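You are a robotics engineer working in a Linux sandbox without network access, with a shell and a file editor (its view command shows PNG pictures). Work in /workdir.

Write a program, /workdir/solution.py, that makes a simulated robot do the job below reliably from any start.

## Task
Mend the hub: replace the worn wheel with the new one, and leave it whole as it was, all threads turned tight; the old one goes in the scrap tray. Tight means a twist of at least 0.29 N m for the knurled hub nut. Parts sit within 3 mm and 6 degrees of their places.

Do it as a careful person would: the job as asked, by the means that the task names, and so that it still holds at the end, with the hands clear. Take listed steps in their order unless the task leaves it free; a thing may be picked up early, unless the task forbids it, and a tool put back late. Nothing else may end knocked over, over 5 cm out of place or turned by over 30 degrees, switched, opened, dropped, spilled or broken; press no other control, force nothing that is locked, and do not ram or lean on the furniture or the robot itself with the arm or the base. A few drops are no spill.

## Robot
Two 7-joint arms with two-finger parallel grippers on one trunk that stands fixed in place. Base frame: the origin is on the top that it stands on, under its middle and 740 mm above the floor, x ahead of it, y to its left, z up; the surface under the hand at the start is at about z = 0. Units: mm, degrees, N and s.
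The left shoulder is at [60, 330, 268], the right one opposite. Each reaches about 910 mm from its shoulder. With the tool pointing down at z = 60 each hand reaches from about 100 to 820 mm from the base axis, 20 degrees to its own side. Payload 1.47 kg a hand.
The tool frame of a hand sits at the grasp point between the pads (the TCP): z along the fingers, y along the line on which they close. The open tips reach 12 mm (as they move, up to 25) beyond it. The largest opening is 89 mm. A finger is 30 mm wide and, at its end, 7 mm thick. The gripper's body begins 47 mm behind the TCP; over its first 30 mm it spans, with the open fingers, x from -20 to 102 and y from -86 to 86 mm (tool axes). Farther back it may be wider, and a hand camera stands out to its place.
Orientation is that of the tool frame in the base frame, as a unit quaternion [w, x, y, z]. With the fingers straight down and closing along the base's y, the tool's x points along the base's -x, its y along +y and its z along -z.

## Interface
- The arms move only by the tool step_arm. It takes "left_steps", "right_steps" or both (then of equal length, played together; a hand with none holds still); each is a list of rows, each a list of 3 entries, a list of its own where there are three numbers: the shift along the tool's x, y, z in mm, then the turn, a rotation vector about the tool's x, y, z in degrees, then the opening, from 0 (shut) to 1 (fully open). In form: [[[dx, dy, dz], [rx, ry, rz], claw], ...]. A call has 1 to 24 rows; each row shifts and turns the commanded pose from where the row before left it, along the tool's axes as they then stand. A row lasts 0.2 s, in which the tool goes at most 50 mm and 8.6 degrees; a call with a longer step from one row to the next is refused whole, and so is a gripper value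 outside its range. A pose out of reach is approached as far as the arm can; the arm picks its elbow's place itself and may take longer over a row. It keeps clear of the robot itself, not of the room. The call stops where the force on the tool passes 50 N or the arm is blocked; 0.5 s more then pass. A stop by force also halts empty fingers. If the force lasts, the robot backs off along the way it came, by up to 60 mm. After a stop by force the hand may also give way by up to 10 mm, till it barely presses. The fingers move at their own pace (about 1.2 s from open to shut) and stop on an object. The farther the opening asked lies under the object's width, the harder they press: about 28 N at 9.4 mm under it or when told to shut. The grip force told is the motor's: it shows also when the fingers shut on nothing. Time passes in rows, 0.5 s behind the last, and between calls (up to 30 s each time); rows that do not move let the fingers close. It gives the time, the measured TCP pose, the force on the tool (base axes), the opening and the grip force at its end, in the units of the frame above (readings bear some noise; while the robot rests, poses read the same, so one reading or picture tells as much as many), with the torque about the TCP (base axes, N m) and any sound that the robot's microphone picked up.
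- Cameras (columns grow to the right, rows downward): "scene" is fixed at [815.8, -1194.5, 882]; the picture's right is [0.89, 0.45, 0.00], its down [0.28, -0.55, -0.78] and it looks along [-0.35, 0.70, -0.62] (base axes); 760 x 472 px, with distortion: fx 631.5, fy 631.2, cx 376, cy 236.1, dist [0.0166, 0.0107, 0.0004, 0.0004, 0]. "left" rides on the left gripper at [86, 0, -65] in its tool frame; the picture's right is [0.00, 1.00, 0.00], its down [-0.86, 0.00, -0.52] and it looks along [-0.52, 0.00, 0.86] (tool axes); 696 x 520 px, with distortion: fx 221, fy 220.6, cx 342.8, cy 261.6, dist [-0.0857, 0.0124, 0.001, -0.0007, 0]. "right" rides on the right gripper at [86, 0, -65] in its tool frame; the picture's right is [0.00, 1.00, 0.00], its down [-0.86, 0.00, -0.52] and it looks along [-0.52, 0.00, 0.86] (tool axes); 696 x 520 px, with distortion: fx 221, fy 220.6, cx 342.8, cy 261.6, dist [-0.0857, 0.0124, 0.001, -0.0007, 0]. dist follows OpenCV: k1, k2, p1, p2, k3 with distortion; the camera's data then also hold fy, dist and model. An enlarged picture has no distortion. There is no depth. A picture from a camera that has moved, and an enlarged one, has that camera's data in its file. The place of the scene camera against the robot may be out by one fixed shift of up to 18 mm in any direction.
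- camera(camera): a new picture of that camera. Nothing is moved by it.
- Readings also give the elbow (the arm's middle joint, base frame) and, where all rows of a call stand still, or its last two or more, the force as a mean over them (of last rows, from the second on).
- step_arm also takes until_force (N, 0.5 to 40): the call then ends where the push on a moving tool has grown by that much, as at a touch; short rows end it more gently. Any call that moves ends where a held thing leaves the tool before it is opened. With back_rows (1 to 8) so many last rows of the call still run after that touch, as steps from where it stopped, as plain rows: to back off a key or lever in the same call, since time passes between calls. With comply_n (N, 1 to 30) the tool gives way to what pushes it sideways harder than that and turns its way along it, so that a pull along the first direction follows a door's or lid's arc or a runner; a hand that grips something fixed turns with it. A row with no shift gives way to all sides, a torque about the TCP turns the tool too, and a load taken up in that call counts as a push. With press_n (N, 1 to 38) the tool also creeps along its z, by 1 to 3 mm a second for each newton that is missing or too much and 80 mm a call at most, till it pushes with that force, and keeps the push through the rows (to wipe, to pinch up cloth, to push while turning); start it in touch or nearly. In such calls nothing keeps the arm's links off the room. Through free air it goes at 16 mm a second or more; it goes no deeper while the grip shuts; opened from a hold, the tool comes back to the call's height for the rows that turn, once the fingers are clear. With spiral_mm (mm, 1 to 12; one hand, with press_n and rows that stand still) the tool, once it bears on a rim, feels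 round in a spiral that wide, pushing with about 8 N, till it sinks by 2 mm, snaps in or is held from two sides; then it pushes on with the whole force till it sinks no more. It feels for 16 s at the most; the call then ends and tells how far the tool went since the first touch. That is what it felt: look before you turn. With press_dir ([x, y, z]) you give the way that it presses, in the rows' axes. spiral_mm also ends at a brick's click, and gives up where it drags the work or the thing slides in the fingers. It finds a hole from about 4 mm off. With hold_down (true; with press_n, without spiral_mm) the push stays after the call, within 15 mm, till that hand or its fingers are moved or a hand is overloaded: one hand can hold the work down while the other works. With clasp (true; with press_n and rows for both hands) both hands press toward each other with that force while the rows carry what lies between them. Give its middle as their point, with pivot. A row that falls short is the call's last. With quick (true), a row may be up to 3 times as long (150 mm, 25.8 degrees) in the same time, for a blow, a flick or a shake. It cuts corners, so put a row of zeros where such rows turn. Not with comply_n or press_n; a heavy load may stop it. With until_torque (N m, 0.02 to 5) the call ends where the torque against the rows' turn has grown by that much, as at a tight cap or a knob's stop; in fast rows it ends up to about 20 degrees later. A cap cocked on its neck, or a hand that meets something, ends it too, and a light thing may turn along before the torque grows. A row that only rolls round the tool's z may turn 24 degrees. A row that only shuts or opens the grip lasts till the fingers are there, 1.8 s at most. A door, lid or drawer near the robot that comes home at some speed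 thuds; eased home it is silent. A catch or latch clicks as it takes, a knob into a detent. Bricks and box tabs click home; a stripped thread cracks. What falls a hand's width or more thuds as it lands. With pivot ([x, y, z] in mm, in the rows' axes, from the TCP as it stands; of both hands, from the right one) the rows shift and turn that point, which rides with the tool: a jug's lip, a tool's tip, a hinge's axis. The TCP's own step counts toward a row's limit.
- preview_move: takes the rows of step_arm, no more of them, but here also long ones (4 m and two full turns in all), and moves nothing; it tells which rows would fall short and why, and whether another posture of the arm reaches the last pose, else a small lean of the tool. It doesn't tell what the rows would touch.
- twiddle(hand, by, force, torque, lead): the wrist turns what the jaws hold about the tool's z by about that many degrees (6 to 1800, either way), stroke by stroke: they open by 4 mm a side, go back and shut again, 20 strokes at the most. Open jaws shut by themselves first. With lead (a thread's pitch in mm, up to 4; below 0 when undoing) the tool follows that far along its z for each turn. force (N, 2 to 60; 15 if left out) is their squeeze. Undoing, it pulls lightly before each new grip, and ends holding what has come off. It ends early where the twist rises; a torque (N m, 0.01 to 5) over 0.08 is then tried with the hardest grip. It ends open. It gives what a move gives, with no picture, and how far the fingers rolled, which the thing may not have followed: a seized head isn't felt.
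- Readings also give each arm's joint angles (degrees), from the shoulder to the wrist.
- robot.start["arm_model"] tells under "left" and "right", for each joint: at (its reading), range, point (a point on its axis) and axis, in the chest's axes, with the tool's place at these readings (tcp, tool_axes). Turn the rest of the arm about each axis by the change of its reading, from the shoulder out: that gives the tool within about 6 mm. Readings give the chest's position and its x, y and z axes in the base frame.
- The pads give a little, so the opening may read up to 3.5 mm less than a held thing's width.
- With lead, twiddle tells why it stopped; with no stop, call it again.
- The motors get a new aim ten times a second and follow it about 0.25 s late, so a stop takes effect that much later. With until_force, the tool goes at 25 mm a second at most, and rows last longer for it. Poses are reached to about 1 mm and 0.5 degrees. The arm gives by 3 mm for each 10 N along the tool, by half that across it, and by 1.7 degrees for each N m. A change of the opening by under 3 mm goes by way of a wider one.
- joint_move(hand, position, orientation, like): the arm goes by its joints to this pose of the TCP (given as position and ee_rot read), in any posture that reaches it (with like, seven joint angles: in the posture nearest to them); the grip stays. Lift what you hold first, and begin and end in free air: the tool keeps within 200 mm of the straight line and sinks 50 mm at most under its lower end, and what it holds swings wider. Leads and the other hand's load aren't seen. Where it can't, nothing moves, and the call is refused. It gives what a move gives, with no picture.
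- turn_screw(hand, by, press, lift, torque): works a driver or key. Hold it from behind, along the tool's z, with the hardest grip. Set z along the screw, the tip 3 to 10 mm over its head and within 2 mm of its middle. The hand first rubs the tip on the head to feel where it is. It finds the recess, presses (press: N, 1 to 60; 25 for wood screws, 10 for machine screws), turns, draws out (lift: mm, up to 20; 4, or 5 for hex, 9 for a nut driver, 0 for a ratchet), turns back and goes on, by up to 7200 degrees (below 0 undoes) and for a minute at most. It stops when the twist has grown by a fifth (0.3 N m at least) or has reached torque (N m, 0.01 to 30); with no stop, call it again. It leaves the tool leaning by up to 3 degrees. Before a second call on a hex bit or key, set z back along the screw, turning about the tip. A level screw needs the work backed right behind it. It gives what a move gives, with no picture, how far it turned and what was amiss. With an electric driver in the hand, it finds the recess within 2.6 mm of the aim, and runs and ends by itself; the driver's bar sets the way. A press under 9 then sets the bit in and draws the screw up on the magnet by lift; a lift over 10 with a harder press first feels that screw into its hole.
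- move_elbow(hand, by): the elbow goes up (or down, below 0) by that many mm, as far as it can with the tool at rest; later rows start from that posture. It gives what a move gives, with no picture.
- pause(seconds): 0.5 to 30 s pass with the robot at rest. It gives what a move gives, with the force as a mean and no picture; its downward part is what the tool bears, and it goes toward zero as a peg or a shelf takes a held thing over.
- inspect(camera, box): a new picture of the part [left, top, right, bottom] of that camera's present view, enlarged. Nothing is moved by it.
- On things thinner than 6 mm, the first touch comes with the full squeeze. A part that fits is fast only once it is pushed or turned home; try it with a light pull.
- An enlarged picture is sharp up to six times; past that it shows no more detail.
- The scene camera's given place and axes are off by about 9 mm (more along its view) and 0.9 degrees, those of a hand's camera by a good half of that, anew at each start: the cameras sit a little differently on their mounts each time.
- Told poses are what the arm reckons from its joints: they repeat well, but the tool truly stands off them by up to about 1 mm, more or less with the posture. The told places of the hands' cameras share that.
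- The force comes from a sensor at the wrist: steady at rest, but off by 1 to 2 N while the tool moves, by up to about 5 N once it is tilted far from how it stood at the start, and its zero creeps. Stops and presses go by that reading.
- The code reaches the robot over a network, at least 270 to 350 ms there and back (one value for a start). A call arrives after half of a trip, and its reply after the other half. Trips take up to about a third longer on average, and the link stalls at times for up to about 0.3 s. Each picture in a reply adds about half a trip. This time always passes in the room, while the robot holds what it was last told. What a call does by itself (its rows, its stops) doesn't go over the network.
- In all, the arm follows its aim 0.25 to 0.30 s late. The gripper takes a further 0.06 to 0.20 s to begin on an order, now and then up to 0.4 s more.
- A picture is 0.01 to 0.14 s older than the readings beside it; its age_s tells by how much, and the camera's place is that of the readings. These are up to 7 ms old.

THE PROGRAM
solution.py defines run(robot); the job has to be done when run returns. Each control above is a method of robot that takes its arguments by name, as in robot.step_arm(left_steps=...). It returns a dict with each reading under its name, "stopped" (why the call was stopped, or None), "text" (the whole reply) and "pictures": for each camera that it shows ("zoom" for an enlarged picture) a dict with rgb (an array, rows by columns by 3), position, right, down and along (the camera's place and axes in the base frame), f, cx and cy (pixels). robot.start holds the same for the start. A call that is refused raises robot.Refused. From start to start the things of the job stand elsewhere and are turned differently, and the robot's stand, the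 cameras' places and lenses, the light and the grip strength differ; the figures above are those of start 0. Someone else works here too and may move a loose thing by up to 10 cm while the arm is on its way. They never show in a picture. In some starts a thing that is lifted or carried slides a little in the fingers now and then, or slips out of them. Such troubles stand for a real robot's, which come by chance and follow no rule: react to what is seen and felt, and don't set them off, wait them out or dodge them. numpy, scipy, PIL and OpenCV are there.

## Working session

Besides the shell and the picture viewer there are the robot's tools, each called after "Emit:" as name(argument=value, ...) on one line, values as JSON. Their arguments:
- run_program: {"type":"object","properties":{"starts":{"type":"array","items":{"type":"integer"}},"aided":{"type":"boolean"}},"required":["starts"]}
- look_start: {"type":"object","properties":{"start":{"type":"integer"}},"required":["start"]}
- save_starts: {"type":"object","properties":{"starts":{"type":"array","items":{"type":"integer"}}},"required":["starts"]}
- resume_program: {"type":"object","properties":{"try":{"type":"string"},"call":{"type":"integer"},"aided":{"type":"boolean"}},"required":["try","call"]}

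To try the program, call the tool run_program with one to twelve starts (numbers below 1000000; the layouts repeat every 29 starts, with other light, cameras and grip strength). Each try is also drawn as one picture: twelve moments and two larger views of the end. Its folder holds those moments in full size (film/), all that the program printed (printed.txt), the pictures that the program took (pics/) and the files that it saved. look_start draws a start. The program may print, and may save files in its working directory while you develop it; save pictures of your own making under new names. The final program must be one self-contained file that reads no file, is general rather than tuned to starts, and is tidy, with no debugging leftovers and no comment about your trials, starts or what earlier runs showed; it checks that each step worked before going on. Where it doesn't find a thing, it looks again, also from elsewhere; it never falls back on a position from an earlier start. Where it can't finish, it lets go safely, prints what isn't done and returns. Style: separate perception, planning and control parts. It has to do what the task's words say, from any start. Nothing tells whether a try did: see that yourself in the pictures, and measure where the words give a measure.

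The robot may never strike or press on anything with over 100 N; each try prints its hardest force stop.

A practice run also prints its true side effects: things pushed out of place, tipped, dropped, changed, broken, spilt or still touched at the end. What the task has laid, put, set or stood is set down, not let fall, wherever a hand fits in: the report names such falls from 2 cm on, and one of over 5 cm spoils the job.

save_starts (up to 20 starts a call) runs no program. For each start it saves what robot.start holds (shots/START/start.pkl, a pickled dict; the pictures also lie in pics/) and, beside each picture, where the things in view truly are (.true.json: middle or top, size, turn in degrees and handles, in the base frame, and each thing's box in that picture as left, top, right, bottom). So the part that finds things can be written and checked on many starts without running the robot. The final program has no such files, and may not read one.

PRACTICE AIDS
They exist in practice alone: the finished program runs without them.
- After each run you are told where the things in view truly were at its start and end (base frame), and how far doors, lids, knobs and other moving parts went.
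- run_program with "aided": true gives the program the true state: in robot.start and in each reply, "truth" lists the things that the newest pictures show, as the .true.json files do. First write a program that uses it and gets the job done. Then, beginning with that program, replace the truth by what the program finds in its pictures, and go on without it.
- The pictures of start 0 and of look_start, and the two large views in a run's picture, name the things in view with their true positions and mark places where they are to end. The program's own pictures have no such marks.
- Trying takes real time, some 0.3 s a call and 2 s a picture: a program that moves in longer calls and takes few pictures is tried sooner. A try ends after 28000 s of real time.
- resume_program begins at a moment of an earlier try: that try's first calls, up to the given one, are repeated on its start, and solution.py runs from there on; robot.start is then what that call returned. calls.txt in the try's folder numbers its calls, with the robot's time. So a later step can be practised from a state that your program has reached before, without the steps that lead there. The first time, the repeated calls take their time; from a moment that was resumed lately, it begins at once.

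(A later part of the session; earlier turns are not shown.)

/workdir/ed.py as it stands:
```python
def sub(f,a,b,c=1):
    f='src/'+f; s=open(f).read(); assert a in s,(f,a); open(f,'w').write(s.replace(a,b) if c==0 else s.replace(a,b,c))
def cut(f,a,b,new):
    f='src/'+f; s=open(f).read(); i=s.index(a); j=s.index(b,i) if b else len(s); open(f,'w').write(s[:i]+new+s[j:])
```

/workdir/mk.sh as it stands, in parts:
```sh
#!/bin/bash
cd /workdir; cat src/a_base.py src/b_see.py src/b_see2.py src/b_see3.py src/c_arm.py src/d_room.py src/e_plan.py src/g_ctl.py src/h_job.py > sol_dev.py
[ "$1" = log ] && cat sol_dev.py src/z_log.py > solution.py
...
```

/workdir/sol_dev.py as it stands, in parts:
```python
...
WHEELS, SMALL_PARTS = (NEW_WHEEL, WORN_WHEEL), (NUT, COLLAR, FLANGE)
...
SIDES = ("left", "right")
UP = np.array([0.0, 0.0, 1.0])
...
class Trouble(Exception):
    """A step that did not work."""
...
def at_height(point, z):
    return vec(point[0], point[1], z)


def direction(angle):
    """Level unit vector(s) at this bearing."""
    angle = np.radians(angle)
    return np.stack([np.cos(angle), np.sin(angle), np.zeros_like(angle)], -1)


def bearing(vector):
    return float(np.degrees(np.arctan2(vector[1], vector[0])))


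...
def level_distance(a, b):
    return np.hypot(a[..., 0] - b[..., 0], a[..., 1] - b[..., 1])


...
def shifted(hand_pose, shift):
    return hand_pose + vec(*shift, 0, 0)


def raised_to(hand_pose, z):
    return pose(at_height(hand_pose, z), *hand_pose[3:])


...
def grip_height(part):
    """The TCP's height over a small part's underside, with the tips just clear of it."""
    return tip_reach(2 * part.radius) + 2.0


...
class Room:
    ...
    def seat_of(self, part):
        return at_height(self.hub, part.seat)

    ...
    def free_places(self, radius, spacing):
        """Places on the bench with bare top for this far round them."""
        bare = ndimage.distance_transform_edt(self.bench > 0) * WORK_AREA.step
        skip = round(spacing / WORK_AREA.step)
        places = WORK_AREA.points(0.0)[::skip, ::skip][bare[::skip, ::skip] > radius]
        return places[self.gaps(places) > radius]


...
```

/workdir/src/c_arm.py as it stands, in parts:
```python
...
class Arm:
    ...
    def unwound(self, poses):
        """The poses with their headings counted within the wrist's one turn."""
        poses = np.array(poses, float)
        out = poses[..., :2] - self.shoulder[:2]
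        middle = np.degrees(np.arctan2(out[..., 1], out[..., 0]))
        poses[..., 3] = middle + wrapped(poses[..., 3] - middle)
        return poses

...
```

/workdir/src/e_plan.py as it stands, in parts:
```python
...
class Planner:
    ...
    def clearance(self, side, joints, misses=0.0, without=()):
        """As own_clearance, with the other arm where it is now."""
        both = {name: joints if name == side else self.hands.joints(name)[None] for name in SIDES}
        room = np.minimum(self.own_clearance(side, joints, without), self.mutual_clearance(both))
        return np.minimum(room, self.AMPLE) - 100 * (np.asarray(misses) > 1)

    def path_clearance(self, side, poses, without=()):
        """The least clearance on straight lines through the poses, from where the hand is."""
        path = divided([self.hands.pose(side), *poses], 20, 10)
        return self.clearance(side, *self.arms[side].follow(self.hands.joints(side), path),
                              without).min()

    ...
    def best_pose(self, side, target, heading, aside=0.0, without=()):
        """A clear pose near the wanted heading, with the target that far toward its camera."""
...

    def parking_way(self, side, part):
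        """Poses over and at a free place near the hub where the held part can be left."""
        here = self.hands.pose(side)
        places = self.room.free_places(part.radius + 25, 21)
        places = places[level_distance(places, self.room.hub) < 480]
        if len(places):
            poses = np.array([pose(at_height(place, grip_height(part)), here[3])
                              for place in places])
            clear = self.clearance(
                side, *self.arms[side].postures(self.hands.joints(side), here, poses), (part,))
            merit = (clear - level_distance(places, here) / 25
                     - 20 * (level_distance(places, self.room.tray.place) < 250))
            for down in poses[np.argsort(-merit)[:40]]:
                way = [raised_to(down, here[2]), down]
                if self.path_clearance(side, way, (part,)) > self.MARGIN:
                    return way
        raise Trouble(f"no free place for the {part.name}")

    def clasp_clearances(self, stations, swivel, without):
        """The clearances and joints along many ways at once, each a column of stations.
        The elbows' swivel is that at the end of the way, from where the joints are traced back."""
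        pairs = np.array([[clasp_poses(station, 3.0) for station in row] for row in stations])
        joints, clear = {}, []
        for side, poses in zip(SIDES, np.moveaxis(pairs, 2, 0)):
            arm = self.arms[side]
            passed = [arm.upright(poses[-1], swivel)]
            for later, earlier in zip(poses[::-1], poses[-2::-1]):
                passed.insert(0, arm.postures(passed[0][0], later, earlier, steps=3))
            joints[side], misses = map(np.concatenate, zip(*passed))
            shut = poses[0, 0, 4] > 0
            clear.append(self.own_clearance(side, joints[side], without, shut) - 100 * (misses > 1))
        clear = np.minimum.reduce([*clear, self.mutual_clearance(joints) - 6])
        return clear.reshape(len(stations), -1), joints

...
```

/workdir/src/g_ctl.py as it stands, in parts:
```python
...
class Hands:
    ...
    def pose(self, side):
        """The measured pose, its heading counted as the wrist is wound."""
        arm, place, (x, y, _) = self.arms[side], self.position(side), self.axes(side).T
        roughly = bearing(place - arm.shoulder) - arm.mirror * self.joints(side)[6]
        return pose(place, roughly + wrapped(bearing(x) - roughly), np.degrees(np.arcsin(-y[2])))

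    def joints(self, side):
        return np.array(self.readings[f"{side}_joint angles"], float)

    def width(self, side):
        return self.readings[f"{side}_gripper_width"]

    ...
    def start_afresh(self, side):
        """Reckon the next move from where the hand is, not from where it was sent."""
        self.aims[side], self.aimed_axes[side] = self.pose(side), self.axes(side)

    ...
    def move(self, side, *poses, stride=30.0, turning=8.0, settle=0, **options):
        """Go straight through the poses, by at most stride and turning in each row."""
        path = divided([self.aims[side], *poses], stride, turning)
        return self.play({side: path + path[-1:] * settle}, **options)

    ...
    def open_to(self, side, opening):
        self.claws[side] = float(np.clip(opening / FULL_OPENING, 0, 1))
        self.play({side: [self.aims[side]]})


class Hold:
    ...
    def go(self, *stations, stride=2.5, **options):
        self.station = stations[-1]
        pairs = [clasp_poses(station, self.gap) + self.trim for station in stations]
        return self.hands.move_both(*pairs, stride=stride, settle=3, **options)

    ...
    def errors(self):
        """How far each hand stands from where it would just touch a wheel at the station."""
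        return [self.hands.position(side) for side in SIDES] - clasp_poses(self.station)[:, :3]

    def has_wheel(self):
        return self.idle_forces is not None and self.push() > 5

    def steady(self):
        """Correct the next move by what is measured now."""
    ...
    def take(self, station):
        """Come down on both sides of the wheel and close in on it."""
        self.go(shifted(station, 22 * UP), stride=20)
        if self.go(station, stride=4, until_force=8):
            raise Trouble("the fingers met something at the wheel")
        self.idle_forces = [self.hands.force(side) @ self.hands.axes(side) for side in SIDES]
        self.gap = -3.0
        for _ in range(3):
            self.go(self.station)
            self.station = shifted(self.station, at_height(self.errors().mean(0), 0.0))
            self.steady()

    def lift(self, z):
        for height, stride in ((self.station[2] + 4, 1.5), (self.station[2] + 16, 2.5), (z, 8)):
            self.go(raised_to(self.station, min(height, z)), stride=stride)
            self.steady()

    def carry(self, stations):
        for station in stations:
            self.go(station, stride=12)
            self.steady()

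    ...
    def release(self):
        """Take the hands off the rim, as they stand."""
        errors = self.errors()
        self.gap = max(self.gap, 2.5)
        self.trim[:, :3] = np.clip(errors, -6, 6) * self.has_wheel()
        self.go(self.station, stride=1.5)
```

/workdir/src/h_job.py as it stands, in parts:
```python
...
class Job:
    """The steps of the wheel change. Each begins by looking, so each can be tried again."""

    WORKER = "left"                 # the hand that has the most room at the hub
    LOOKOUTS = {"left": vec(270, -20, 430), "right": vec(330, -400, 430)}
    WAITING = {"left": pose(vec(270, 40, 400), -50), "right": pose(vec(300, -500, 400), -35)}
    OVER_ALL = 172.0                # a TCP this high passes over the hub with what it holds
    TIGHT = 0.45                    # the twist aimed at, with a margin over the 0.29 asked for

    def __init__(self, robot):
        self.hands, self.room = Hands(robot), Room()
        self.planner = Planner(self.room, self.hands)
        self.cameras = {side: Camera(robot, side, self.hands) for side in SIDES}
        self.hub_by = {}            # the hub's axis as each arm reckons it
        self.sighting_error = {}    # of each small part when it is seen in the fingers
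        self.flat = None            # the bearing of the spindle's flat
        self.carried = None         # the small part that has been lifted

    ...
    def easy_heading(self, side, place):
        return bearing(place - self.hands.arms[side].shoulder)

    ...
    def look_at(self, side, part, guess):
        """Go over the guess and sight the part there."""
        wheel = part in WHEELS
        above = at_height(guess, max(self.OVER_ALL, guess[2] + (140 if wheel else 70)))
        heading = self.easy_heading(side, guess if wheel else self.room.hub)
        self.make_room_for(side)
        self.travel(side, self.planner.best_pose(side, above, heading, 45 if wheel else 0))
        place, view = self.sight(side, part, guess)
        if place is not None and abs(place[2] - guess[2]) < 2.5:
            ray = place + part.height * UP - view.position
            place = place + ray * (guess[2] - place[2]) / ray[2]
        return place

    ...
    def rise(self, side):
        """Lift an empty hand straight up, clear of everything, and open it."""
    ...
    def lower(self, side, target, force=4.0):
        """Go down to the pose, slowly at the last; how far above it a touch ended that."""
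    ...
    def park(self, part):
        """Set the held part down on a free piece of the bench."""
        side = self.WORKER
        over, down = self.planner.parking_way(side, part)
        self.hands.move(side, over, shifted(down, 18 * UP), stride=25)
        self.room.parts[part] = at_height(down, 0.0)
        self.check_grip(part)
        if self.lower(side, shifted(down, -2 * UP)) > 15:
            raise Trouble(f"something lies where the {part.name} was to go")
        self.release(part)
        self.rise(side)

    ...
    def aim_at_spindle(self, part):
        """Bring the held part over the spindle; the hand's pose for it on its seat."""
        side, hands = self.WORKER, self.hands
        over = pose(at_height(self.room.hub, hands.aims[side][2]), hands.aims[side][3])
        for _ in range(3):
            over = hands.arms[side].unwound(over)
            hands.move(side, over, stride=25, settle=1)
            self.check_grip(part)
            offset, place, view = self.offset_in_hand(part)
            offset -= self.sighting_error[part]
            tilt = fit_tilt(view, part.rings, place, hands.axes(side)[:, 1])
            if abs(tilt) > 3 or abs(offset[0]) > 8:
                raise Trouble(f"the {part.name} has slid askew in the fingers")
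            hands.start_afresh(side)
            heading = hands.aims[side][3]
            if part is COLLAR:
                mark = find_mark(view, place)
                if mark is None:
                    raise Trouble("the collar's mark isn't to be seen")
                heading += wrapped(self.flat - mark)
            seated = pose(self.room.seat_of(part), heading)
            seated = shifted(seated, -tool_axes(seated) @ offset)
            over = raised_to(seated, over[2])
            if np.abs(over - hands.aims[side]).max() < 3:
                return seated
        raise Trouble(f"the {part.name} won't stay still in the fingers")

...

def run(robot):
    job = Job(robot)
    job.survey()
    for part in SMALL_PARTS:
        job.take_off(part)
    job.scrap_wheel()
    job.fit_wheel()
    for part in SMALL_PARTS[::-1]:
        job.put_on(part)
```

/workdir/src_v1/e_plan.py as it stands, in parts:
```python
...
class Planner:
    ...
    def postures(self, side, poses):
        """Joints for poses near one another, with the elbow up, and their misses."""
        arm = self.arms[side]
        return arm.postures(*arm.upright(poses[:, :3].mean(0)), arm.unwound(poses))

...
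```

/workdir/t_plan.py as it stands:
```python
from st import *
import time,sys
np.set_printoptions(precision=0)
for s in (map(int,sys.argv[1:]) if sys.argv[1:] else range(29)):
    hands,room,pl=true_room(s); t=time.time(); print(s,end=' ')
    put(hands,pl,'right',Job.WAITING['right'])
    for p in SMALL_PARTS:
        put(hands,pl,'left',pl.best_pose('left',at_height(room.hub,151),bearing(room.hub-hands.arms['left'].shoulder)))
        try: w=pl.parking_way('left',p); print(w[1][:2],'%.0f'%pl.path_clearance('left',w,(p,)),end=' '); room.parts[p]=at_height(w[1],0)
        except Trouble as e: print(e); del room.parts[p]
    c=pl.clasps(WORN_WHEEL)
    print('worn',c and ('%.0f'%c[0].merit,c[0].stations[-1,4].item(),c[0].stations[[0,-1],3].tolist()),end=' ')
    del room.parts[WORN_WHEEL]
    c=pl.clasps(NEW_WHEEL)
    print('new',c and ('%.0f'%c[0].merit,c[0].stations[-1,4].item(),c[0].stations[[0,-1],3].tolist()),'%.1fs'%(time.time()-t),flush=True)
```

```bash
cd /workdir; sed -n '/== scrap_wheel/,$p' runs/015_start0/log.txt | sed -E 's/ T-?[0-9.]+//g; s/ w(88.8|0.[0-9])//g' | cut -c1-170
```

```text
== scrap_wheel 
102 211.7 join l[269.7 39.9 400.1] h-50.2 F[-0.1 0.4 0.3] 
103 213.4 join r[468.6 -445.7 289.8] h-16.0 F[-0.1 0.1 0.5] 
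  -> find_tray  Placed(place=array([ 516., -460.,    0.]), angle=-24.0)
  -> fit_tray  Placed(place=array([ 515.3, -460.5,    0. ]), angle=np.float64(-23.99851771306531))
  -> clasps worn wheel 12.5 [ 308.  -201.6   66.   116.    15. ] [ 513.3 -448.4    4.   116.    35. ]
105 217.6 join r[299.8 -499.6 399.7] h-34.9 F[-0.5 0.2 0. ] 
106 220.4 join l[267.9 -119.6 189.4] h-153.9 F[-0.6 -0.2 0.1] 
107 222.8 join r[342. -271. 173.] h-64.2 F[-0.2 0.4 -0.2] 
108 prev  every row is in reach
  -> fit_rings  [ 308.3 -199.4   65.3] 0.68
110 225.6 step l[268.3 -119.4 189.5] h-153.9 F[-0.4 0. 0.2] w4.8 
111 228.0 step l[266.7 -117.4 116.9] h-154.2 F[-0.5 -0.1 0. ] r[343.2 -273.5 101.5] h-63.6 F[-0.1 -0. -0.2] 
112 230.6 step l[266.8 -117.9 95.3] h-154.2 F[-0.5 -0.1 -0.1] r[343.3 -273.7 78.8] h-63.6 F[-0.3 0.4 -0. ] {'until_force': 8} 
113 232.9 step l[269.6 -124. 94.5] h-154.3 F[-3.2 5. 2.7] r[341. -267.8 79.5] h-64.0 F[3.6 -7.5 -0.3] w89.2 
114 234.8 step l[269.9 -124.3 94.5] h-154.4 F[-6.5 9.6 5.5] r[340.7 -267.8 79.7] h-64.1 F[5.5 -12. 0.9] w89.2 
115 236.5 step l[270.1 -124.5 94.7] h-154.4 F[-7.5 11.7 5.5] r[340.6 -267.8 79.2] h-64.3 F[6.9 -15.3 1.1] w89.2 
116 238.6 step l[270.1 -124. 94. ] h-154.4 F[-6.1 8.6 -0.7] r[340. -267.9 80.5] h-64.4 F[7.8 -11.7 -3.7] w89.2 
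117 241.5 step l[268.8 -123.2 109. ] h-154.4 F[-7.4 11.8 -1.5] r[339. -266.6 94.2] h-64.3 F[6.7 -11.9 -2.9] w89.2 
118 244.2 step l[270.3 -124.3 153.4] h-154.4 F[-8.8 12.9 -1.3] r[339.8 -267.7 138.3] h-64.5 F[7.9 -12.9 -3. ] w89.2 
119 246.5 step l[299.5 -160.2 153.1] h-154.0 F[-7.8 12.9 -1.1] r[369.9 -304.3 138.1] h-64.4 F[7.3 -13. -3.1] w89.2 
120 248.8 step l[328.9 -196.2 153.4] h-154.0 F[-7.9 12.9 -1.2] r[399.3 -341.5 139.4] h-64.4 F[7.1 -13.1 -3.1] w89.2 
121 251.1 step l[358.2 -232.4 152.2] h-153.8 F[-7.6 13.8 -1.4] r[429. -378.2 138.6] h-64.3 F[6.8 -14.1 -2.9] w89.2 
122 253.4 step l[387.4 -269.1 152.1] h-153.8 F[-7.2 12.3 -1.5] r[458.6 -416.1 138.8] h-64.5 F[6.9 -12.7 -2.7] w89.2 
123 255.7 step l[416.1 -305.2 149.9] h-153.8 F[-7.2 13.2 -1.4] r[487.7 -452.9 138.4] h-64.4 F[6.7 -13.2 -2.6] w89.2 
124 257.9 step l[445.3 -341.2 150.2] h-153.9 F[-7.2 13. -1.4] r[516.7 -489.6 138.3] h-64.5 F[7. -13.8 -2.7] w89.2 
125 260.2 step l[472.8 -364.9 148.6] h-154.0 F[-7.8 13.2 -1.3] r[544.7 -514.4 138.5] h-64.5 F[7.7 -13.7 -2.8] w89.2 
126 261.9 step l[473.8 -365.1 148.6] h-153.9 F[-7.7 14.4 -1.2] r[545.4 -514.4 139. ] h-64.5 F[7.5 -14.7 -2.8] w89.2 
127 264.0 step l[473.9 -365.2 132.1] h-153.9 F[-7.2 13.6 -1.3] r[545.7 -514.5 121.6] h-64.4 F[6.6 -13.9 -3. ] w89.2 
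128 267.4 step l[472.3 -364.4 51.3] h-153.8 F[-6. 13.2 -1.4] r[545. -513.5 42.7] h-64.1 F[5.5 -13.7 -2.9] w89.2 
129 269.3 step l[472.8 -365. 49.4] h-153.8 F[-7. 13.9 -1.4] r[545.4 -514.2 40. ] h-64.3 F[6.5 -14.2 -2.7] w89.2 
130 271.4 step l[472.5 -364.6 46.7] h-153.8 F[-6.5 14.3 -1.4] r[545.5 -513.4 36.4] h-64.2 F[5.9 -14.1 -2.9] w89.2 
131 273.4 step l[472. -364.6 43.8] h-153.8 F[-6.7 14. -1.3] r[544.3 -513.6 33.9] h-64.3 F[6.4 -14.2 -2.8] w89.2 
132 275.4 step l[472.8 -364.5 40.2] h-153.8 F[-6.6 14.3 -1.3] r[545.8 -513.5 30.3] h-64.1 F[5.9 -14.3 -2.7] w89.2 
133 277.3 step l[472.7 -365.1 38. ] h-153.8 F[-6.8 14.1 -1.4] r[545.1 -514.2 27.9] h-64.3 F[6.5 -14.6 -2.5] w89.2 
134 279.4 step l[472.7 -364.9 34.7] h-153.8 F[-6.5 14.3 -1.1] r[545.4 -513.5 24. ] h-64.2 F[5.8 -14.5 -2.8] w89.2 
135 281.3 step l[472.3 -364.5 32.5] h-153.8 F[-6.5 14. -1.4] r[544.8 -513.7 21.8] h-64.2 F[6.3 -14.4 -2.4] w89.2 
136 283.4 step l[472.9 -364.9 28.6] h-153.8 F[-6.3 14.1 -1.1] r[546. -513.7 18.4] h-64.1 F[5.8 -14.2 -2.6] w89.2 
137 285.2 step l[473.2 -365.1 28.4] h-153.8 F[-6.5 14.6 0.7] r[546. -514. 17.9] h-64.3 F[6.4 -14.7 -0.1] w89.2 
138 287.6 step l[473.5 -365.4 28.2] h-153.7 F[-7.3 16.6 5.1] r[546.4 -514.5 17.4] h-64.2 F[3.8 -14.1 8.2] w89.2 
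139 291.2 step l[470.5 -363.2 28.4] h-154.0 F[-0.3 -0.3 0.4] r[549. -515.5 17.2] h-63.6 F[-0.8 1.4 2.8] 
140 293.3 step l[470.3 -363.2 172.5] h-154.1 F[-0.4 -0.2 0.8] 
141 295.6 step l[470.3 -363.2 172.5] h-154.1 F[-0.4 -0.2 0.5] w88.5 
142 297.6 step r[548.8 -516. 170.8] h-63.8 F[-0.1 -0.1 -0.2] 
143 299.8 join r[299.7 -499.8 400. ] h-35.3 F[-0.1 0.1 0.3] 
144 302.8 join l[269.8 39.8 399.6] h-49.9 F[-0.1 0.1 0.2] w88.5 
145 304.7 join r[469.6 -436.5 171.3] h-14.7 F[-0.2 0.1 0.4] 
  -> fit_rings  [ 514.7 -447.4    4.1] 1.00
  -> locate right worn wheel [ 514.7 -447.4    4.1]
== fit_wheel 
147 307.6 join r[300. -500.1 400.2] h-35.2 F[-0.3 0.6 0.2] 
148 309.4 join l[141.5 -5.1 196.2] h-76.5 F[-0.4 0.6 0. ] w88.5 
  -> fit_rings  [151.7 -47.2  55.9] 1.00
  -> locate left new wheel [151.7 -47.2  56. ]
  -> clasps new wheel 16.2 [151.7 -47.2  56.   80.    0. ] [ 308.  -201.6   66.    80.     0. ]
150 312.2 join l[270.3 39.8 400.2] h-49.9 F[-0.2 0.2 0.1] w88.5 
151 316.1 join l[164.8 29.1 172.9] h79.9 F[-0.2 0.3 0.2] w88.5 
152 320.0 join r[137.9 -123.5 173.8] h-99.8 F[-0.3 0.4 0. ] 
153 prev  every row is in reach
  -> fit_rings  [152.5 -46.   56.6] 0.70
155 323.7 step l[165.9 32.5 90.9] h80.3 F[-0.2 0.2 0.1] w88.5 r[138.2 -127. 90.1] h-100.4 F[-0.1 0.5 -0. ] 
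156 326.4 step l[166. 32. 68.4] h80.3 F[-0.1 0.2 0.1] w88.5 r[138.5 -126.5 68. ] h-100.3 F[-0.2 -0.1 0. ] {'until_force': 8} 
157 328.6 step l[163.9 25.4 68. ] h80.0 F[0. 4.7 0.5] r[139.5 -119.7 66.9] h-100.0 F[-1.3 -4.2 1. ] 
  !! fit_wheel  the wheel isn't between the hands
```

View /workdir/runs/015_start0/film.png

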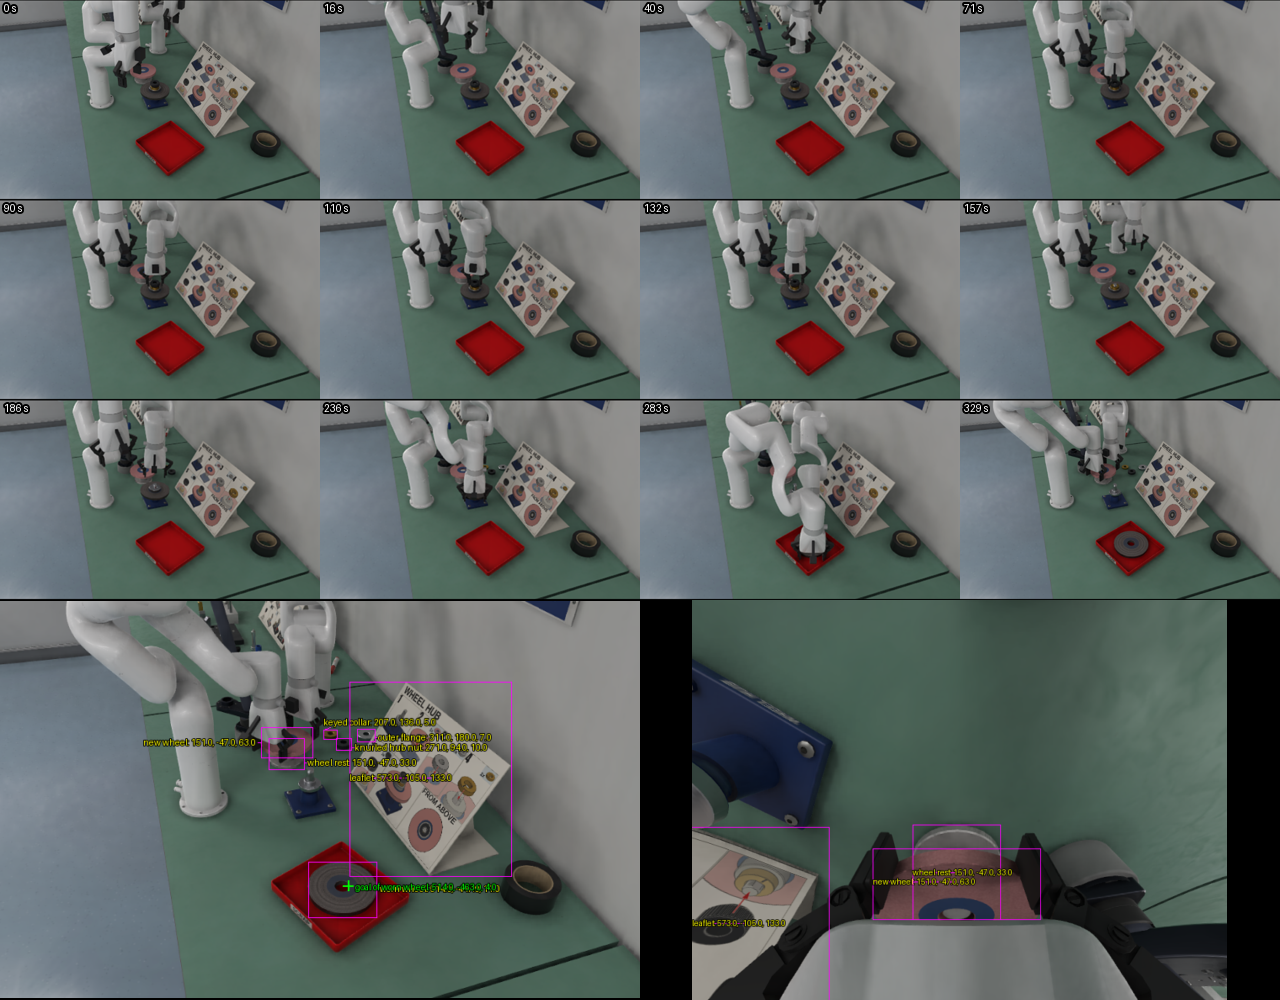

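```bash
cd /workdir; python3 - <<'E'
from ed import *
cut('e_plan.py','    def parking_way','    def clasp_clearances','''    def carrying_way(self, side, part, target):
        """Poses that bring the held part level over the target and down to it, round
        what is in the way; and the clearance along them."""
        here = self.hands.pose(side)
        over = raised_to(target, here[2])
        best = -np.inf, None
        for bow in (0, 70, -70, 140, -140):
            way = [shifted((here + over) / 2, bow * direction(bearing(over - here) + 90)), over, target]
            clear = self.path_clearance(side, way, (part,))
            if clear > best[0] + 3:
                best = clear, way
            if clear > 15:
                break
        return best

    def parking_way(self, side, part):
        """A way to a free place, not far off, where the held part can be left."""
        here, arm = self.hands.pose(side), self.arms[side]
        places = self.room.free_places(part.radius + 22, 21)
        places = places[(level_distance(places, self.room.hub) < 480) & (places[:, 0] > 90)]
        poses = [pose(at_height(place, grip_height(part)), here[3] + angle)
                 for place in places for angle in range(0, 360, 45)]
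        if poses:
            poses = arm.unwound(poses)
            clear = self.clearance(side, *arm.postures(self.hands.joints(side), here, poses), (part,))
            merit = (clear - level_distance(poses, here) / 30 - abs(poses[:, 3] - here[3]) / 30
                     - 12 * (level_distance(poses, self.room.tray.place) < 250))
            for best in np.argsort(-merit)[:25]:
                along, way = self.carrying_way(side, part, poses[best])
                if along > max(self.MARGIN, min(clear[best] - 3, 12)):
                    return way
        raise Trouble(f"no free place for the {part.name}")

''')
sub('g_ctl.py','''        self.gap = -3.0
        for _ in range(3):
            self.go(self.station)
            self.station = shifted(self.station, at_height(self.errors().mean(0), 0.0))
            self.steady()
''','''        for self.gap in (-3.0, -5.0, -7.0):
            self.go(station)
            if self.has_wheel():
                break
        self.station = shifted(station, at_height(self.errors().mean(0), 0.0))
        for _ in range(2):
            self.steady()
            self.go(self.station)
        self.steady()
''')
sub('g_ctl.py','''        for station in stations:
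            self.go(station, stride=12)
            self.steady()''','''        for first in range(0, len(stations), 2):
            self.go(*stations[first:first + 2], stride=12)
            self.steady()''')
sub('g_ctl.py','''        self.trim[:, :3] = np.clip(errors, -6, 6) * self.has_wheel()''','''        self.trim[:, :3] = (np.clip(errors, -6, 6) + 0.5 * UP) * self.has_wheel()''')
sub('g_ctl.py','max(self.gap, 2.5)','max(self.gap, 2.0)')
J='h_job.py'
sub(J,'''        self.carried = None         # the''','''        self.headings = {}          # of the hand as it parked each small part
        self.carried = None         # the''')
sub(J,'''self.easy_heading(side, guess if wheel else self.room.hub)''','''self.headings.pop(part, self.easy_heading(side, guess))''')
sub(J,'''        over, down = self.planner.parking_way(side, part)
        self.hands.move(side, over, shifted(down, 18 * UP), stride=25)
        self.room.parts[part] = at_height(down, 0.0)
''','''        *way, down = self.planner.parking_way(side, part)
        self.hands.move(side, *way, shifted(down, 18 * UP), stride=25)
        self.room.parts[part], self.headings[part] = at_height(down, 0.0), down[3]
''')
sub(J,'''        over = pose(at_height(self.room.hub, hands.aims[side][2]), hands.aims[side][3])
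        for _ in range(3):
            over = hands.arms[side].unwound(over)
            hands.move(side, over, stride=25, settle=1)
''','''        over = self.planner.best_pose(side, at_height(self.room.hub, hands.aims[side][2]),
                                      self.easy_heading(side, self.room.hub))
        clear, way = self.planner.carrying_way(side, part, over)
        if clear < 0:
            raise Trouble(f"no clear way for the {part.name}")
        for _ in range(3):
            hands.move(side, *way, stride=25, settle=1)
''')
sub(J,'''            seated = pose(self.room.seat_of(part), heading)''','''            seated = hands.arms[side].unwound(pose(self.room.seat_of(part), heading))''')
sub(J,'''            over = raised_to(seated, over[2])
            if np.abs(over - hands.aims[side]).max() < 3:''','''            way = [raised_to(seated, over[2])]
            if np.abs(way[0] - hands.aims[side]).max() < 3:''')
cut(J,'\n\ndef run(robot)',None,'''
    # ---- the whole ----------------------------------------------------------

    def let_go(self):
        """After trouble: set down what is carried, and get both hands open and clear."""
        for side in SIDES:
            self.hands.start_afresh(side)
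        if self.carried is not None:
            with suppress(Trouble):
                self.lift(self.carried)
                self.park(self.carried)
        if self.carried is not None:
            with suppress(Trouble):
                self.lower(self.WORKER, raised_to(self.hands.aims[self.WORKER], 20))
        self.carried = None
        for side in SIDES:
            with suppress(Trouble):
                if 20 < self.hands.width(side) < 80:
                    self.hands.open_to(side, self.hands.width(side) + 12)
                self.rise(side)

    def attempt(self, step):
        """Try a step till it works; whether it did."""
        for _ in range(self.ATTEMPTS):
            try:
                step()
                return True
            except Trouble as trouble:
                print(f"Trouble: {trouble}.")
                self.let_go()
        return False

    def steps(self):
        return [("look over the bench", self.survey),
                *((f"take off the {part.name}", partial(self.take_off, part))
                  for part in SMALL_PARTS),
                ("put the worn wheel in the scrap tray", self.scrap_wheel),
                ("fit the new wheel", self.fit_wheel),
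                *((f"refit the {part.name}", partial(self.put_on, part))
                  for part in SMALL_PARTS[::-1])]


def run(robot):
    job = Job(robot)
    steps = job.steps()
    while steps and job.attempt(steps[0][1]):
        del steps[0]
    if steps:
        print("Not done:", "; ".join(name for name, _ in steps))
    else:
        print("The wheel is changed and the nut is tight.")
''')
sub(J,'    TIGHT = 0.45','    ATTEMPTS = 5\n    TIGHT = 0.45')
E
cat >> src/z_log.py <<'E'
Job.ATTEMPTS = 3
E
./mk.sh log; python3 t_plan.py | cut -c1-150
```

```text
0 [ 270. -325.] 17 [270.  95.] 25 [207. 137.] 25 worn ('13', 35.0, [116.0, 116.0]) new ('16', 0.0, [80.0, 80.0]) 2.3s
1 [144. -94.] 25 [ 249. -283.] 25 [ 438. -157.] 25 worn ('14', 22.0, [131.0, 131.0]) new ('16', 0.0, [148.0, 148.0]) 1.9s
2 [312.  32.] 25 [249.  74.] 25 [354. 116.] 25 worn ('14', 15.0, [96.0, 80.0]) new ('12', 0.0, [188.0, 148.0]) 1.4s
3 [102. -94.] 18 [312.  32.] 25 [144. -31.] 25 worn ('15', 15.0, [112.0, 112.0]) new ('16', 0.0, [168.0, 168.0]) 1.5s
4 [ 249. -325.] 22 [207. -10.] 25 [333. -73.] 25 worn ('13', 29.0, [132.0, 132.0]) new ('15', 0.0, [168.0, 152.0]) 2.0s
5 [ 270. -325.] 16 [ 438. -157.] 25 [102.  95.] 25 worn ('14', 22.0, [117.0, 117.0]) new ('16', 0.0, [84.0, 84.0]) 1.8s
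6 [ 249. -325.] 23 [270.  11.] 25 [165.  11.] 25 worn ('13', 22.0, [128.0, 128.0]) new ('12', 0.0, [180.0, 164.0]) 1.9s
7 [ 102. -115.] 21 [270. 284.] 24 [249. 200.] 15 worn ('12', 0.0, [136.0, 136.0]) new ('15', 0.0, [172.0, 164.0]) 1.1s
8 [144. -94.] 25 [396. -31.] 25 [459. -73.] 20 worn ('15', 15.0, [153.0, 153.0]) new ('16', 0.0, [8.0, 8.0]) 1.6s
9 [ 270. -325.] 17 [333.  32.] 25 [270.  95.] 25 worn ('15', 15.0, [131.0, 131.0]) new ('16', 0.0, [80.0, 80.0]) 2.0s
10 [ 144. -136.] 16 [312. 158.] 25 [249. 200.] 25 worn ('15', 15.0, [141.0, 141.0]) new ('16', 0.0, [140.0, 140.0]) 1.6s
11 [ 417. -136.] 25 [ 144. -136.] 16 [102.  95.] 25 worn ('15', 15.0, [115.0, 115.0]) new ('16', 0.0, [356.0, 356.0]) 2.3s
12 [186.  32.] 25 [ 102. -115.] 20 [270. 305.] 21 worn ('15', 15.0, [113.0, 113.0]) new ('13', 0.0, [8.0, -8.0]) 3.0s
13 [ 270. -325.] 16 [ 144. -136.] 16 [270. -31.] 25 worn ('12', 29.0, [131.0, 131.0]) new ('16', 0.0, [136.0, 136.0]) 2.6s
14 [312.  32.] 25 [ 354. -136.] 25 [270.  95.] 25 worn ('15', 0.0, [90.0, 90.0]) new ('14', 0.0, [4.0, 4.0]) 2.2s
15 [ 270. -325.] 16 [102.  95.] 25 [165. 137.] 25 worn ('14', 22.0, [116.0, 116.0]) new ('16', 0.0, [80.0, 80.0]) 2.7s
16 [270.  32.] 25 [354.  11.] 25 [207.  74.] 25 worn ('15', 15.0, [107.0, 107.0]) new ('16', 0.0, [0.0, 0.0]) 2.1s
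17 [ 291. -283.] 25 [ 165. -136.] 25 [102. -94.] 23 worn ('14', 15.0, [124.0, 124.0]) new ('16', 0.0, [0.0, 0.0]) 1.6s
18 [102. -73.] 25 [ 228. -220.] 22 [207.  53.] 25 worn ('15', 15.0, [122.0, 122.0]) new ('14', 0.0, [168.0, 136.0]) 1.6s
19 [ 144. -136.] 16 [186. -73.] 25 [270. -31.] 22 worn ('14', 22.0, [124.0, 124.0]) new ('16', 0.0, [0.0, 0.0]) 1.7s
20 [ 480. -220.] 12 [ 270. -325.] 16 [102. 116.] 25 worn ('4', 35.0, [109.0, 109.0]) new ('15', 0.0, [20.0, 12.0]) 11.3s
21 [249. -31.] 25 [165.  11.] 25 [144.  95.] 25 worn ('15', 15.0, [119.0, 119.0]) new ('15', 0.0, [168.0, 152.0]) 1.5s
22 [354. -10.] 25 [102. -94.] 18 [291.  53.] 25 worn ('13', 29.0, [88.0, 88.0]) new ('16', 0.0, [8.0, 8.0]) 2.2s
23 [ 291. -283.] 25 [144. -94.] 25 [249.  32.] 25 worn ('15', 15.0, [132.0, 132.0]) new ('15', 0.0, [160.0, 144.0]) 1.7s
24 [396. -94.] 25 [228.  53.] 25 [ 102. -115.] 20 worn ('13', 0.0, [82.0, 58.0]) new ('11', 0.0, [0.0, -24.0]) 1.6s
25 [312.  32.] 25 [249.  95.] 25 [354. 116.] 25 worn ('16', 0.0, [87.0, 87.0]) new ('13', 0.0, [4.0, 4.0]) 2.7s
26 [312.  32.] 25 [270.  95.] 25 [165.  53.] 25 worn ('14', 15.0, [87.0, 79.0]) new ('16', 0.0, [20.0, 20.0]) 2.0s
27 [312.  32.] 25 [249.  95.] 25 [ 333. -199.] 23 worn ('11', 15.0, [86.0, 70.0]) new ('11', 0.0, [0.0, 0.0]) 3.8s
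28 [ 270. -325.] 16 [ 417. -136.] 25 [102.  95.] 25 worn ('14', 22.0, [114.0, 114.0]) new ('15', 0.0, [348.0, 348.0]) 1.6s
```

Emit:
run_program(starts=[0], aided=true)

```text
start 0: the program crashed; ended at 546 s after 264 calls; force stops 0; side effects: wh nut is still touched; picture: runs/016_start0/film.png
truly, at the start (base frame, mm): new wheel middle [151.0, -47.0, 63.0], turned -10.0 degrees; outer flange middle [308.0, -202.0, 86.0], turned -45.0 degrees; keyed collar middle [308.0, -202.0, 98.0], turned -45.0 degrees; knurled hub nut middle [308.0, -202.0, 113.0], turned -45.0 degrees; worn wheel middle [308.0, -202.0, 73.0], turned -45.0 degrees; scrap top [513.0, -462.0, 4.0], turned -24.0 degrees; scrap tray middle [513.0, -462.0, 13.0], turned -24.0 degrees; wheel rest middle [151.0, -47.0, 33.0], turned -10.0 degrees; leaflet middle [573.0, -105.0, 133.0], turned -41.0 degrees
truly, at the end (base frame, mm): new wheel middle [308.0, -202.0, 73.0], turned -11.0 degrees; outer flange middle [308.0, -202.0, 86.0], turned -46.0 degrees; keyed collar middle [308.0, -202.0, 98.0], turned -46.0 degrees; knurled hub nut middle [308.0, -202.0, 112.0], turned 26.0 degrees; worn wheel middle [513.0, -447.0, 11.0], turned -45.0 degrees; scrap top [513.0, -462.0, 4.0], turned -24.0 degrees; wheel rest middle [151.0, -47.0, 33.0], turned -10.0 degrees; leaflet middle [573.0, -105.0, 133.0], turned -41.0 degrees; scrap tray middle [513.0, -462.0, 13.0], turned -24.0 degrees
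Trouble: the nut doesn't come tight.
Traceback (most recent call last):
  File "solution.py", line 1589, in attempt
    step()
    ~~~~^^
  File "solution.py", line 1648, in g
    try: r = f(*a, **k)
             ~^^^^^^^^^
  File "solution.py", line 1432, in put_on
    self.tighten()
    ~~~~~~~~~~~~^^
  File "solution.py", line 1648, in g
    try: r = f(*a, **k)
             ~^^^^^^^^^
  File "solution.py", line 1497, in tighten
    raise Trouble("the nut doesn't come tight")
<run_path>.Trouble: the nut doesn't come tight

During handling of the above exception, another exception occurred:

Traceback (most recent call last):
  File "solution.py", line 1662, in run
    def run(robot): _run(_Proxy(robot))
                    ~~~~^^^^^^^^^^^^^^^
  File "solution.py", line 1609, in run
    while steps and job.attempt(steps[0][1]):
                    ~~~~~~~~~~~^^^^^^^^^^^^^
  File "solution.py", line 1593, in attempt
    self.let_go()
    ~~~~~~~~~~~^^
  File "solution.py", line 1648, in g
    try: r = f(*a, **k)
             ~^^^^^^^^^
  File "solution.py", line 1580, in let_go
    with suppress(Trouble):
         ^^^^^^^^
NameError: name 'suppress' is not defined
```

```bash
cd /workdir; cat > lg.sh <<'E'
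#!/bin/bash
# lg.sh try from to
sed -n "/$2/,/${3:-ZZZZ}/p" runs/$1/log.txt | sed -E 's/ w(88.[0-9]|89.[0-9]|0.[0-9])//g; s/ T-?0.0[0-3]? / /g; s/ step//; s/until_//; s/stopped in row ([0-9]+) \(([a-z]+) hand\)/STOP\1/; s/^([0-9]+) [0-9.]+/\1/' | cut -c1-${4:-150}
E
chmod +x lg.sh; ./lg.sh 016_start0 '== fit_wheel' | tail -n +22; which pyflakes ruff pylint flake8
```

```text
163 l[253.9 -62.8 138.8] h79.4 F[-1.1 17. -2. ] T-0.38 r[227.9 -207.4 139.7] h-100.4 F[0.9 -16.7 -2.4] T-0.19 
164 l[298.9 -106.7 138.2] h79.4 F[-1.4 17.7 -2. ] T-0.42 r[272.9 -251.3 139.5] h-100.5 F[1.2 -17.7 -2.3] T-0.23 
165 l[321.3 -129.2 138.7] h79.4 F[-1. 16.5 -2.3] T-0.4 r[295.4 -274. 139.2] h-100.4 F[0.6 -16.1 -1.9] T-0.13 
166 l[321.3 -128.8 138.6] h79.4 F[-1.2 17.1 -2.3] T-0.42 r[295.4 -273.6 139.1] h-100.4 F[0.5 -16.5 -1.8] T-0.13 
167 l[320.9 -128.8 121.5] h79.4 F[-1. 16.5 -2. ] T-0.44 r[294.8 -273.5 122.3] h-100.4 F[0.6 -16.3 -2. ] T-0.17 
168 l[321.6 -129.1 104.4] h79.4 F[-1.1 16.9 -2.4] T-0.39 r[295.4 -273.8 104.4] h-100.4 F[0.6 -16.7 -2.3] T-0.14 
169 l[320.3 -129.7 101.4] h79.4 F[-0.9 16.1 -2.3] T-0.36 r[294.6 -274.4 102. ] h-100.3 F[0.2 -16.2 -1.9] T-0.14 
170 l[321.4 -129.4 98.7] h79.6 F[-0.6 15.8 -2.4] T-0.36 r[295.7 -274. 98.4] h-100.3 F[0.1 -15.8 -1.7] T-0.1 
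171 l[320.4 -129. 95. ] h79.4 F[-1.1 16.9 -1.9] T-0.4 r[294.3 -273.6 95.1] h-100.4 F[0.7 -16.6 -2.1] T-0.16 
172 l[320.7 -128.8 92.5] h79.6 F[-0.2 15.7 -2.2] T-0.33 r[295.5 -273.6 92.5] h-100.2 F[-0.3 -15.2 -1.7] T-0.08 
173 l[320.7 -129.5 89.3] h79.6 F[-0.5 16.7 -2.5] T-0.35 r[295.1 -274.2 89.3] h-100.3 F[0.3 -16.3 -1.6] T-0.1 
174 l[320.8 -129.3 87.1] h79.5 F[-0.8 15.9 -2.4] T-0.36 r[294.9 -273.8 87. ] h-100.3 F[0.1 -15.6 -1.6] T-0.12 
175 l[320.9 -129.7 83.5] h79.5 F[-0.9 16.3 -2.4] T-0.39 r[294.7 -274.3 83.2] h-100.4 F[0.6 -16.1 -1.9] T-0.15 
176 l[320.7 -129.1 80.8] h79.7 F[0.2 15.7 -2.5] T-0.3 r[295.4 -273.8 80.6] h-100.1 F[-0.9 -16.2 -1.6] 
177 l[320.8 -129. 77.9] h79.7 F[0.1 16.1 -1.9] T-0.32 r[295.5 -273.9 77.7] h-100.2 F[-1.2 -20.4 0.7] 
178 l[320.9 -129.1 77. ] h79.7 F[-2.5 18.6 3.5] T-0.3 r[295.6 -274. 77.8] h-100.2 F[-4.3 -16.5 6.9] T-0.07 
179 l[321.4 -127.5 77.3] h79.9 F[-0.1 0.2 0.2] r[295.7 -277. 77.9] h-99.8 F[-0.1 0.2 0.2] 
180 l[321.2 -126.8 171.8] h79.9 F[-0.4 0. -0.4] 
181 r[295. -277.4 173.2] h-100.0 F[-0.2 0.5 0.2] 
182 join r[300.1 -500.7 400.5] h-35.2 F[-0.1 0.1 0.3] 
183 join l[288.8 -160.8 202.4] h-65.1 F[-0.1 0.5 0. ] 
  -> fit_rings  [ 308.3 -201.5   66.5] 1.00
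  -> locate left new wheel [ 308.3 -201.5   66.5]
== put_on outer flange
185 join l[206.9 137.1 171.5] h-64.9 F[0. 0. 0.] 
  -> fit_rings  [207.9 136.8  -0.3] 0.96
  -> locate left outer flange [208.  136.8   0. ]
187 l[208.2 136.5 172. ] h-65.0 F[-0.1 0. 0.3] 
188 l[208.4 137.3 45.2] h-65.0 F[-0.1 0.3 0.2] w76.5 
189 l[208.6 136.7 23. ] h-65.0 F[0.2 0.1 0. ] w76.5 {'force': 8} 
190 l[208.4 136.9 22.8] h-65.0 F[-0.1 0.2 0.4] w56.8 
191 l[207.7 136.6 149.9] h-65.0 F[-0.1 0.2 -2.1] w56.8 
192 l[307.8 -201.6 149.8] h-65.0 F[-0.2 0.2 -2.1] w56.8 
  -> fit_rings  [ 308.4 -201.1  127.6] 0.92
  -> fit_tilt  -0.5550478614252814
194 l[307.6 -201.3 138.6] h-65.0 F[-0.2 0.3 -1.8] w56.8 
195 l[307.6 -201.4 102.4] h-65.0 F[0.2 0.3 -2.4] w56.8 {'force': 8} 
196 l[307.6 -201.6 102. ] h-65.0 F[-1.4 1.8 2.6] w56.8 {'force': 8} 
197 l[307.5 -201.3 102. ] h-65.0 F[0. 0.4 0.1] w72.5 
198 l[306.9 -201.4 168.8] h-65.0 F[0. 0. 0.5] w72.5 
199 l[306.9 -201.6 169.7] h-65.0 F[-0. 0.2 0.3] 
200 l[308.5 -202.1 171.7] h-65.0 F[0.1 0.2 -0.1] 
  -> fit_rings  [ 308.  -201.    79.3] 0.97
  -> locate left outer flange [ 307.9 -200.9   79. ]
== put_on keyed collar
202 join l[269.7 95.2 172. ] h-65.1 F[0.1 0.2 0.5] 
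  -> fit_rings  [270.7  94.6   2.4] 1.00
  -> locate left keyed collar [270.3  95.5   0. ]
204 l[270.1 95.4 43.9] h-65.1 F[-0.2 0.3 0.4] w61.5 
205 l[270.2 95.3 25.1] h-65.1 F[-0.1 0.2 0.5] w61.5 {'force': 8} 
206 l[270.2 95.4 25.3] h-65.1 F[-0. 0.1 0.5] w43.2 
207 l[270.5 95.7 152.6] h-65.1 F[-0.1 0.3 -0.9] w43.2 
208 l[307.7 -202.7 151.5] h-65.1 F[0. 0.4 -0.7] w43.2 
  -> fit_rings  [ 308.5 -202.5  126.8] 1.00
  -> fit_tilt  -0.14772289619199613
  -> find_mark  223.47629680706234
210 l[307.2 -201.2 141.9] h-64.4 F[0. 0.1 -0.4] w43.2 
211 l[307.2 -201.6 118.4] h-64.4 F[-0.1 0. 0.3] w43.2 {'force': 8} 
212 l[307.1 -201.3 118.1] h-64.4 F[-0.2 0. 0.4] w58.5 
213 l[307.2 -201.5 171.8] h-64.4 F[0. 0.2 0.3] w58.5 
214 l[307.2 -201.5 171.6] h-64.4 F[-0. 0.1 0.2] 
215 l[308. -201.1 171.9] h-64.8 F[-0.4 0. 0.1] 
  -> fit_rings  [ 308.  -201.3   93.9] 1.00
  -> locate left keyed collar [ 307.8 -200.8   93. ]
== put_on hub nut
217 join l[269.9 -325.5 171.8] h-109.6 F[0. 0.1 0.2] 
  -> fit_rings  [ 271.1 -327.5    3.2] 0.99
  -> locate left hub nut [ 271.1 -327.5    3.2]
219 l[271. -327. 171.7] h-109.4 F[-0.4 0.1 0.3] 
220 l[271.3 -326.8 54.8] h-109.4 F[0.1 0.4 0.3] w66.5 
221 l[271.3 -326.7 28.3] h-109.4 F[0.1 0.2 0.4] w66.5 {'force': 8} 
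222 l[271.1 -326.5 28.2] h-109.4 F[-0.3 0.5 0.6] w47.2 
223 l[271.4 -326.7 152.1] h-109.4 F[-0.3 0. -1.4] w47.2 
224 l[307.9 -201.3 152.3] h-65.2 F[-0.3 0.3 -1.3] w47.2 
  -> fit_rings  [ 308.  -200.   123.5] 0.93
  -> fit_tilt  1.0070150862993055
226 l[307.5 -200.5 144.4] h-65.2 F[-0.1 0.4 -1.5] w47.2 
227 l[307.3 -201.5 137.5] h-65.2 F[0. 0. 0.1] w47.2 {'force': 8} 
228 l[307.2 -201.7 136.4] h-65.2 F[-0. 0.2 0.5] w62.0 
== screw_on 
  -> stroke left [-235.2  109.8]
229 l[307.2 -201.7 136.5] h-65.2 F[-0.1 0.5 0.3] w62.0 
230 l[308. -201.7 136.1] h110.4 F[-0.1 0. 0.1] w62.0 
231 l[307.7 -202. 137.3] h110.2 F[-0.4 0.2 0.5] w48.0 
232 l[307.6 -202.1 135.7] h124.9 F[-0.5 0.9 3. ] T0.04 w48.0 {'torque': 0.15} 
233 l[307.7 -201.5 135. ] h125.0 F[-0.1 0.4 1.1] w61.5 
234 l[308.2 -201.2 135.2] h110.0 F[-0.2 0.4 0.5] w61.5 
235 l[307.4 -201.7 135.5] h109.8 F[-0.5 0.1 0.6] w47.2 
236 l[307.1 -201.1 134.1] h124.5 F[-3.3 2.1 1.2] T0.06 w46.5 {'torque': 0.15} 
237 l[307.8 -201.9 133.8] h125.0 F[-0.9 0.7 0.4] w62.5 
238 l[307.5 -202. 133.8] h110.2 F[-0.1 0.3 -0.1] w62.5 
239 l[307.5 -202. 133.9] h110.1 F[-0.7 0.1 0.2] w48.0 
240 l[307.7 -201.9 132.6] h125.1 F[-1.1 0.1 0.6] T-0.04 w48.0 {'torque': 0.15} 
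241 l[308. -201.8 132.5] h125.2 F[-0.3 0.3 0.3] w62.8 
242 l[308. -201.8 132.2] h110.1 F[-0.3 0.4 -0.2] w62.8 
243 l[307.4 -201.8 131.8] h110.0 F[-0.8 0.3 0.1] w46.5 
244 l[307.7 -202. 130.5] h125.0 F[-1.3 0.3 0.1] T-0.04 w46.5 {'torque': 0.15} 
245 l[308.2 -201.8 130.5] h125.0 F[-0.5 0.4 0.1] w62.5 
246 l[308.2 -202.1 131. ] h110.2 F[-0.3 0.4 0.2] w62.5 
247 l[307.7 -202.2 131. ] h110.0 F[-0.7 0.3 0.5] T0.04 w48.0 
248 l[307.7 -201.6 129.7] h32.3 F[0.3 0.3 -0.1] T-0.14 w47.2 {'torque': 0.15} STOP5: the torque grew by the amount asked; the commanded pose is n
== tighten 
  -> stroke left [-232.7  112.3]
249 l[307.2 -202.2 130.4] h32.4 F[-0.3 0.3 0. ] w62.0 
250 l[307.2 -202.1 130.6] h-25.0 F[-0.2 0.4 0. ] w62.0 
251 l[307.4 -201.7 130.6] h-25.0 F[0. 0.7 0.2] T0.14 w47.5 
252 l[308.5 -202.6 130.7] h-43.7 F[1. -0.2 0.1] T-0.38 w46.5 {'torque': 0.45} STOP8: the torque grew by the amount asked; the commanded pose is n
253 l[308.5 -202.7 130.6] h-43.1 F[-0.2 0.1 0.1] w62.0 
254 l[307.9 -201.4 130.5] h-24.8 F[-0.3 0.3 0.1] w62.0 
255 l[307.7 -201.8 130.7] h-25.0 F[-0.3 -0.2 -0. ] w48.0 
256 l[307.6 -201.7 130.6] h-26.6 F[-0.5 0.6 0.1] T-0.32 w47.5 {'torque': 0.45} STOP3: the torque grew by the amount asked; the commanded pose is n
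257 l[307.6 -201.7 130.6] h-25.9 F[-0.1 0.5 0.2] w62.5 
258 l[307.6 -201.7 130.6] h-25.0 F[-0.1 0.2 0. ] w62.5 
259 l[307.6 -201.7 130.6] h-25.0 F[-0. 0.3 0.2] T-0.04 w47.5 
260 l[307.5 -201.7 130.6] h-26.1 F[0.2 0.9 0.2] T-0.26 w47.5 {'torque': 0.45} STOP3: the torque grew by the amount asked; the commanded pose is n
261 l[307.5 -201.7 130.6] h-25.5 F[-0.1 0.4 0.1] w62.0 
262 l[308.4 -201.2 130.6] h-24.2 F[-0.2 0.2 0.1] w62.0 
263 l[308. -201.9 130.8] h-24.2 F[-0.3 -0.9 0.1] T-0.08 w47.2 
264 l[307.9 -201.8 130.8] h-24.8 F[-0.8 0.1 0.3] T-0.19 w47.2 {'torque': 0.45} STOP2: the torque grew by the amount asked; the commanded pose is n
  !! tighten  the nut doesn't come tight
  !! put_on hub nut the nut doesn't come tight
== let_go which: no pyflakes in (/usr/local/sbin:/usr/local/bin:/usr/sbin:/usr/bin:/sbin:/bin)
which: no ruff in (/usr/local/sbin:/usr/local/bin:/usr/sbin:/usr/bin:/sbin:/bin)
which: no pylint in (/usr/local/sbin:/usr/local/bin:/usr/sbin:/usr/bin:/sbin:/bin)
which: no flake8 in (/usr/local/sbin:/usr/local/bin:/usr/sbin:/usr/bin:/sbin:/bin)
```

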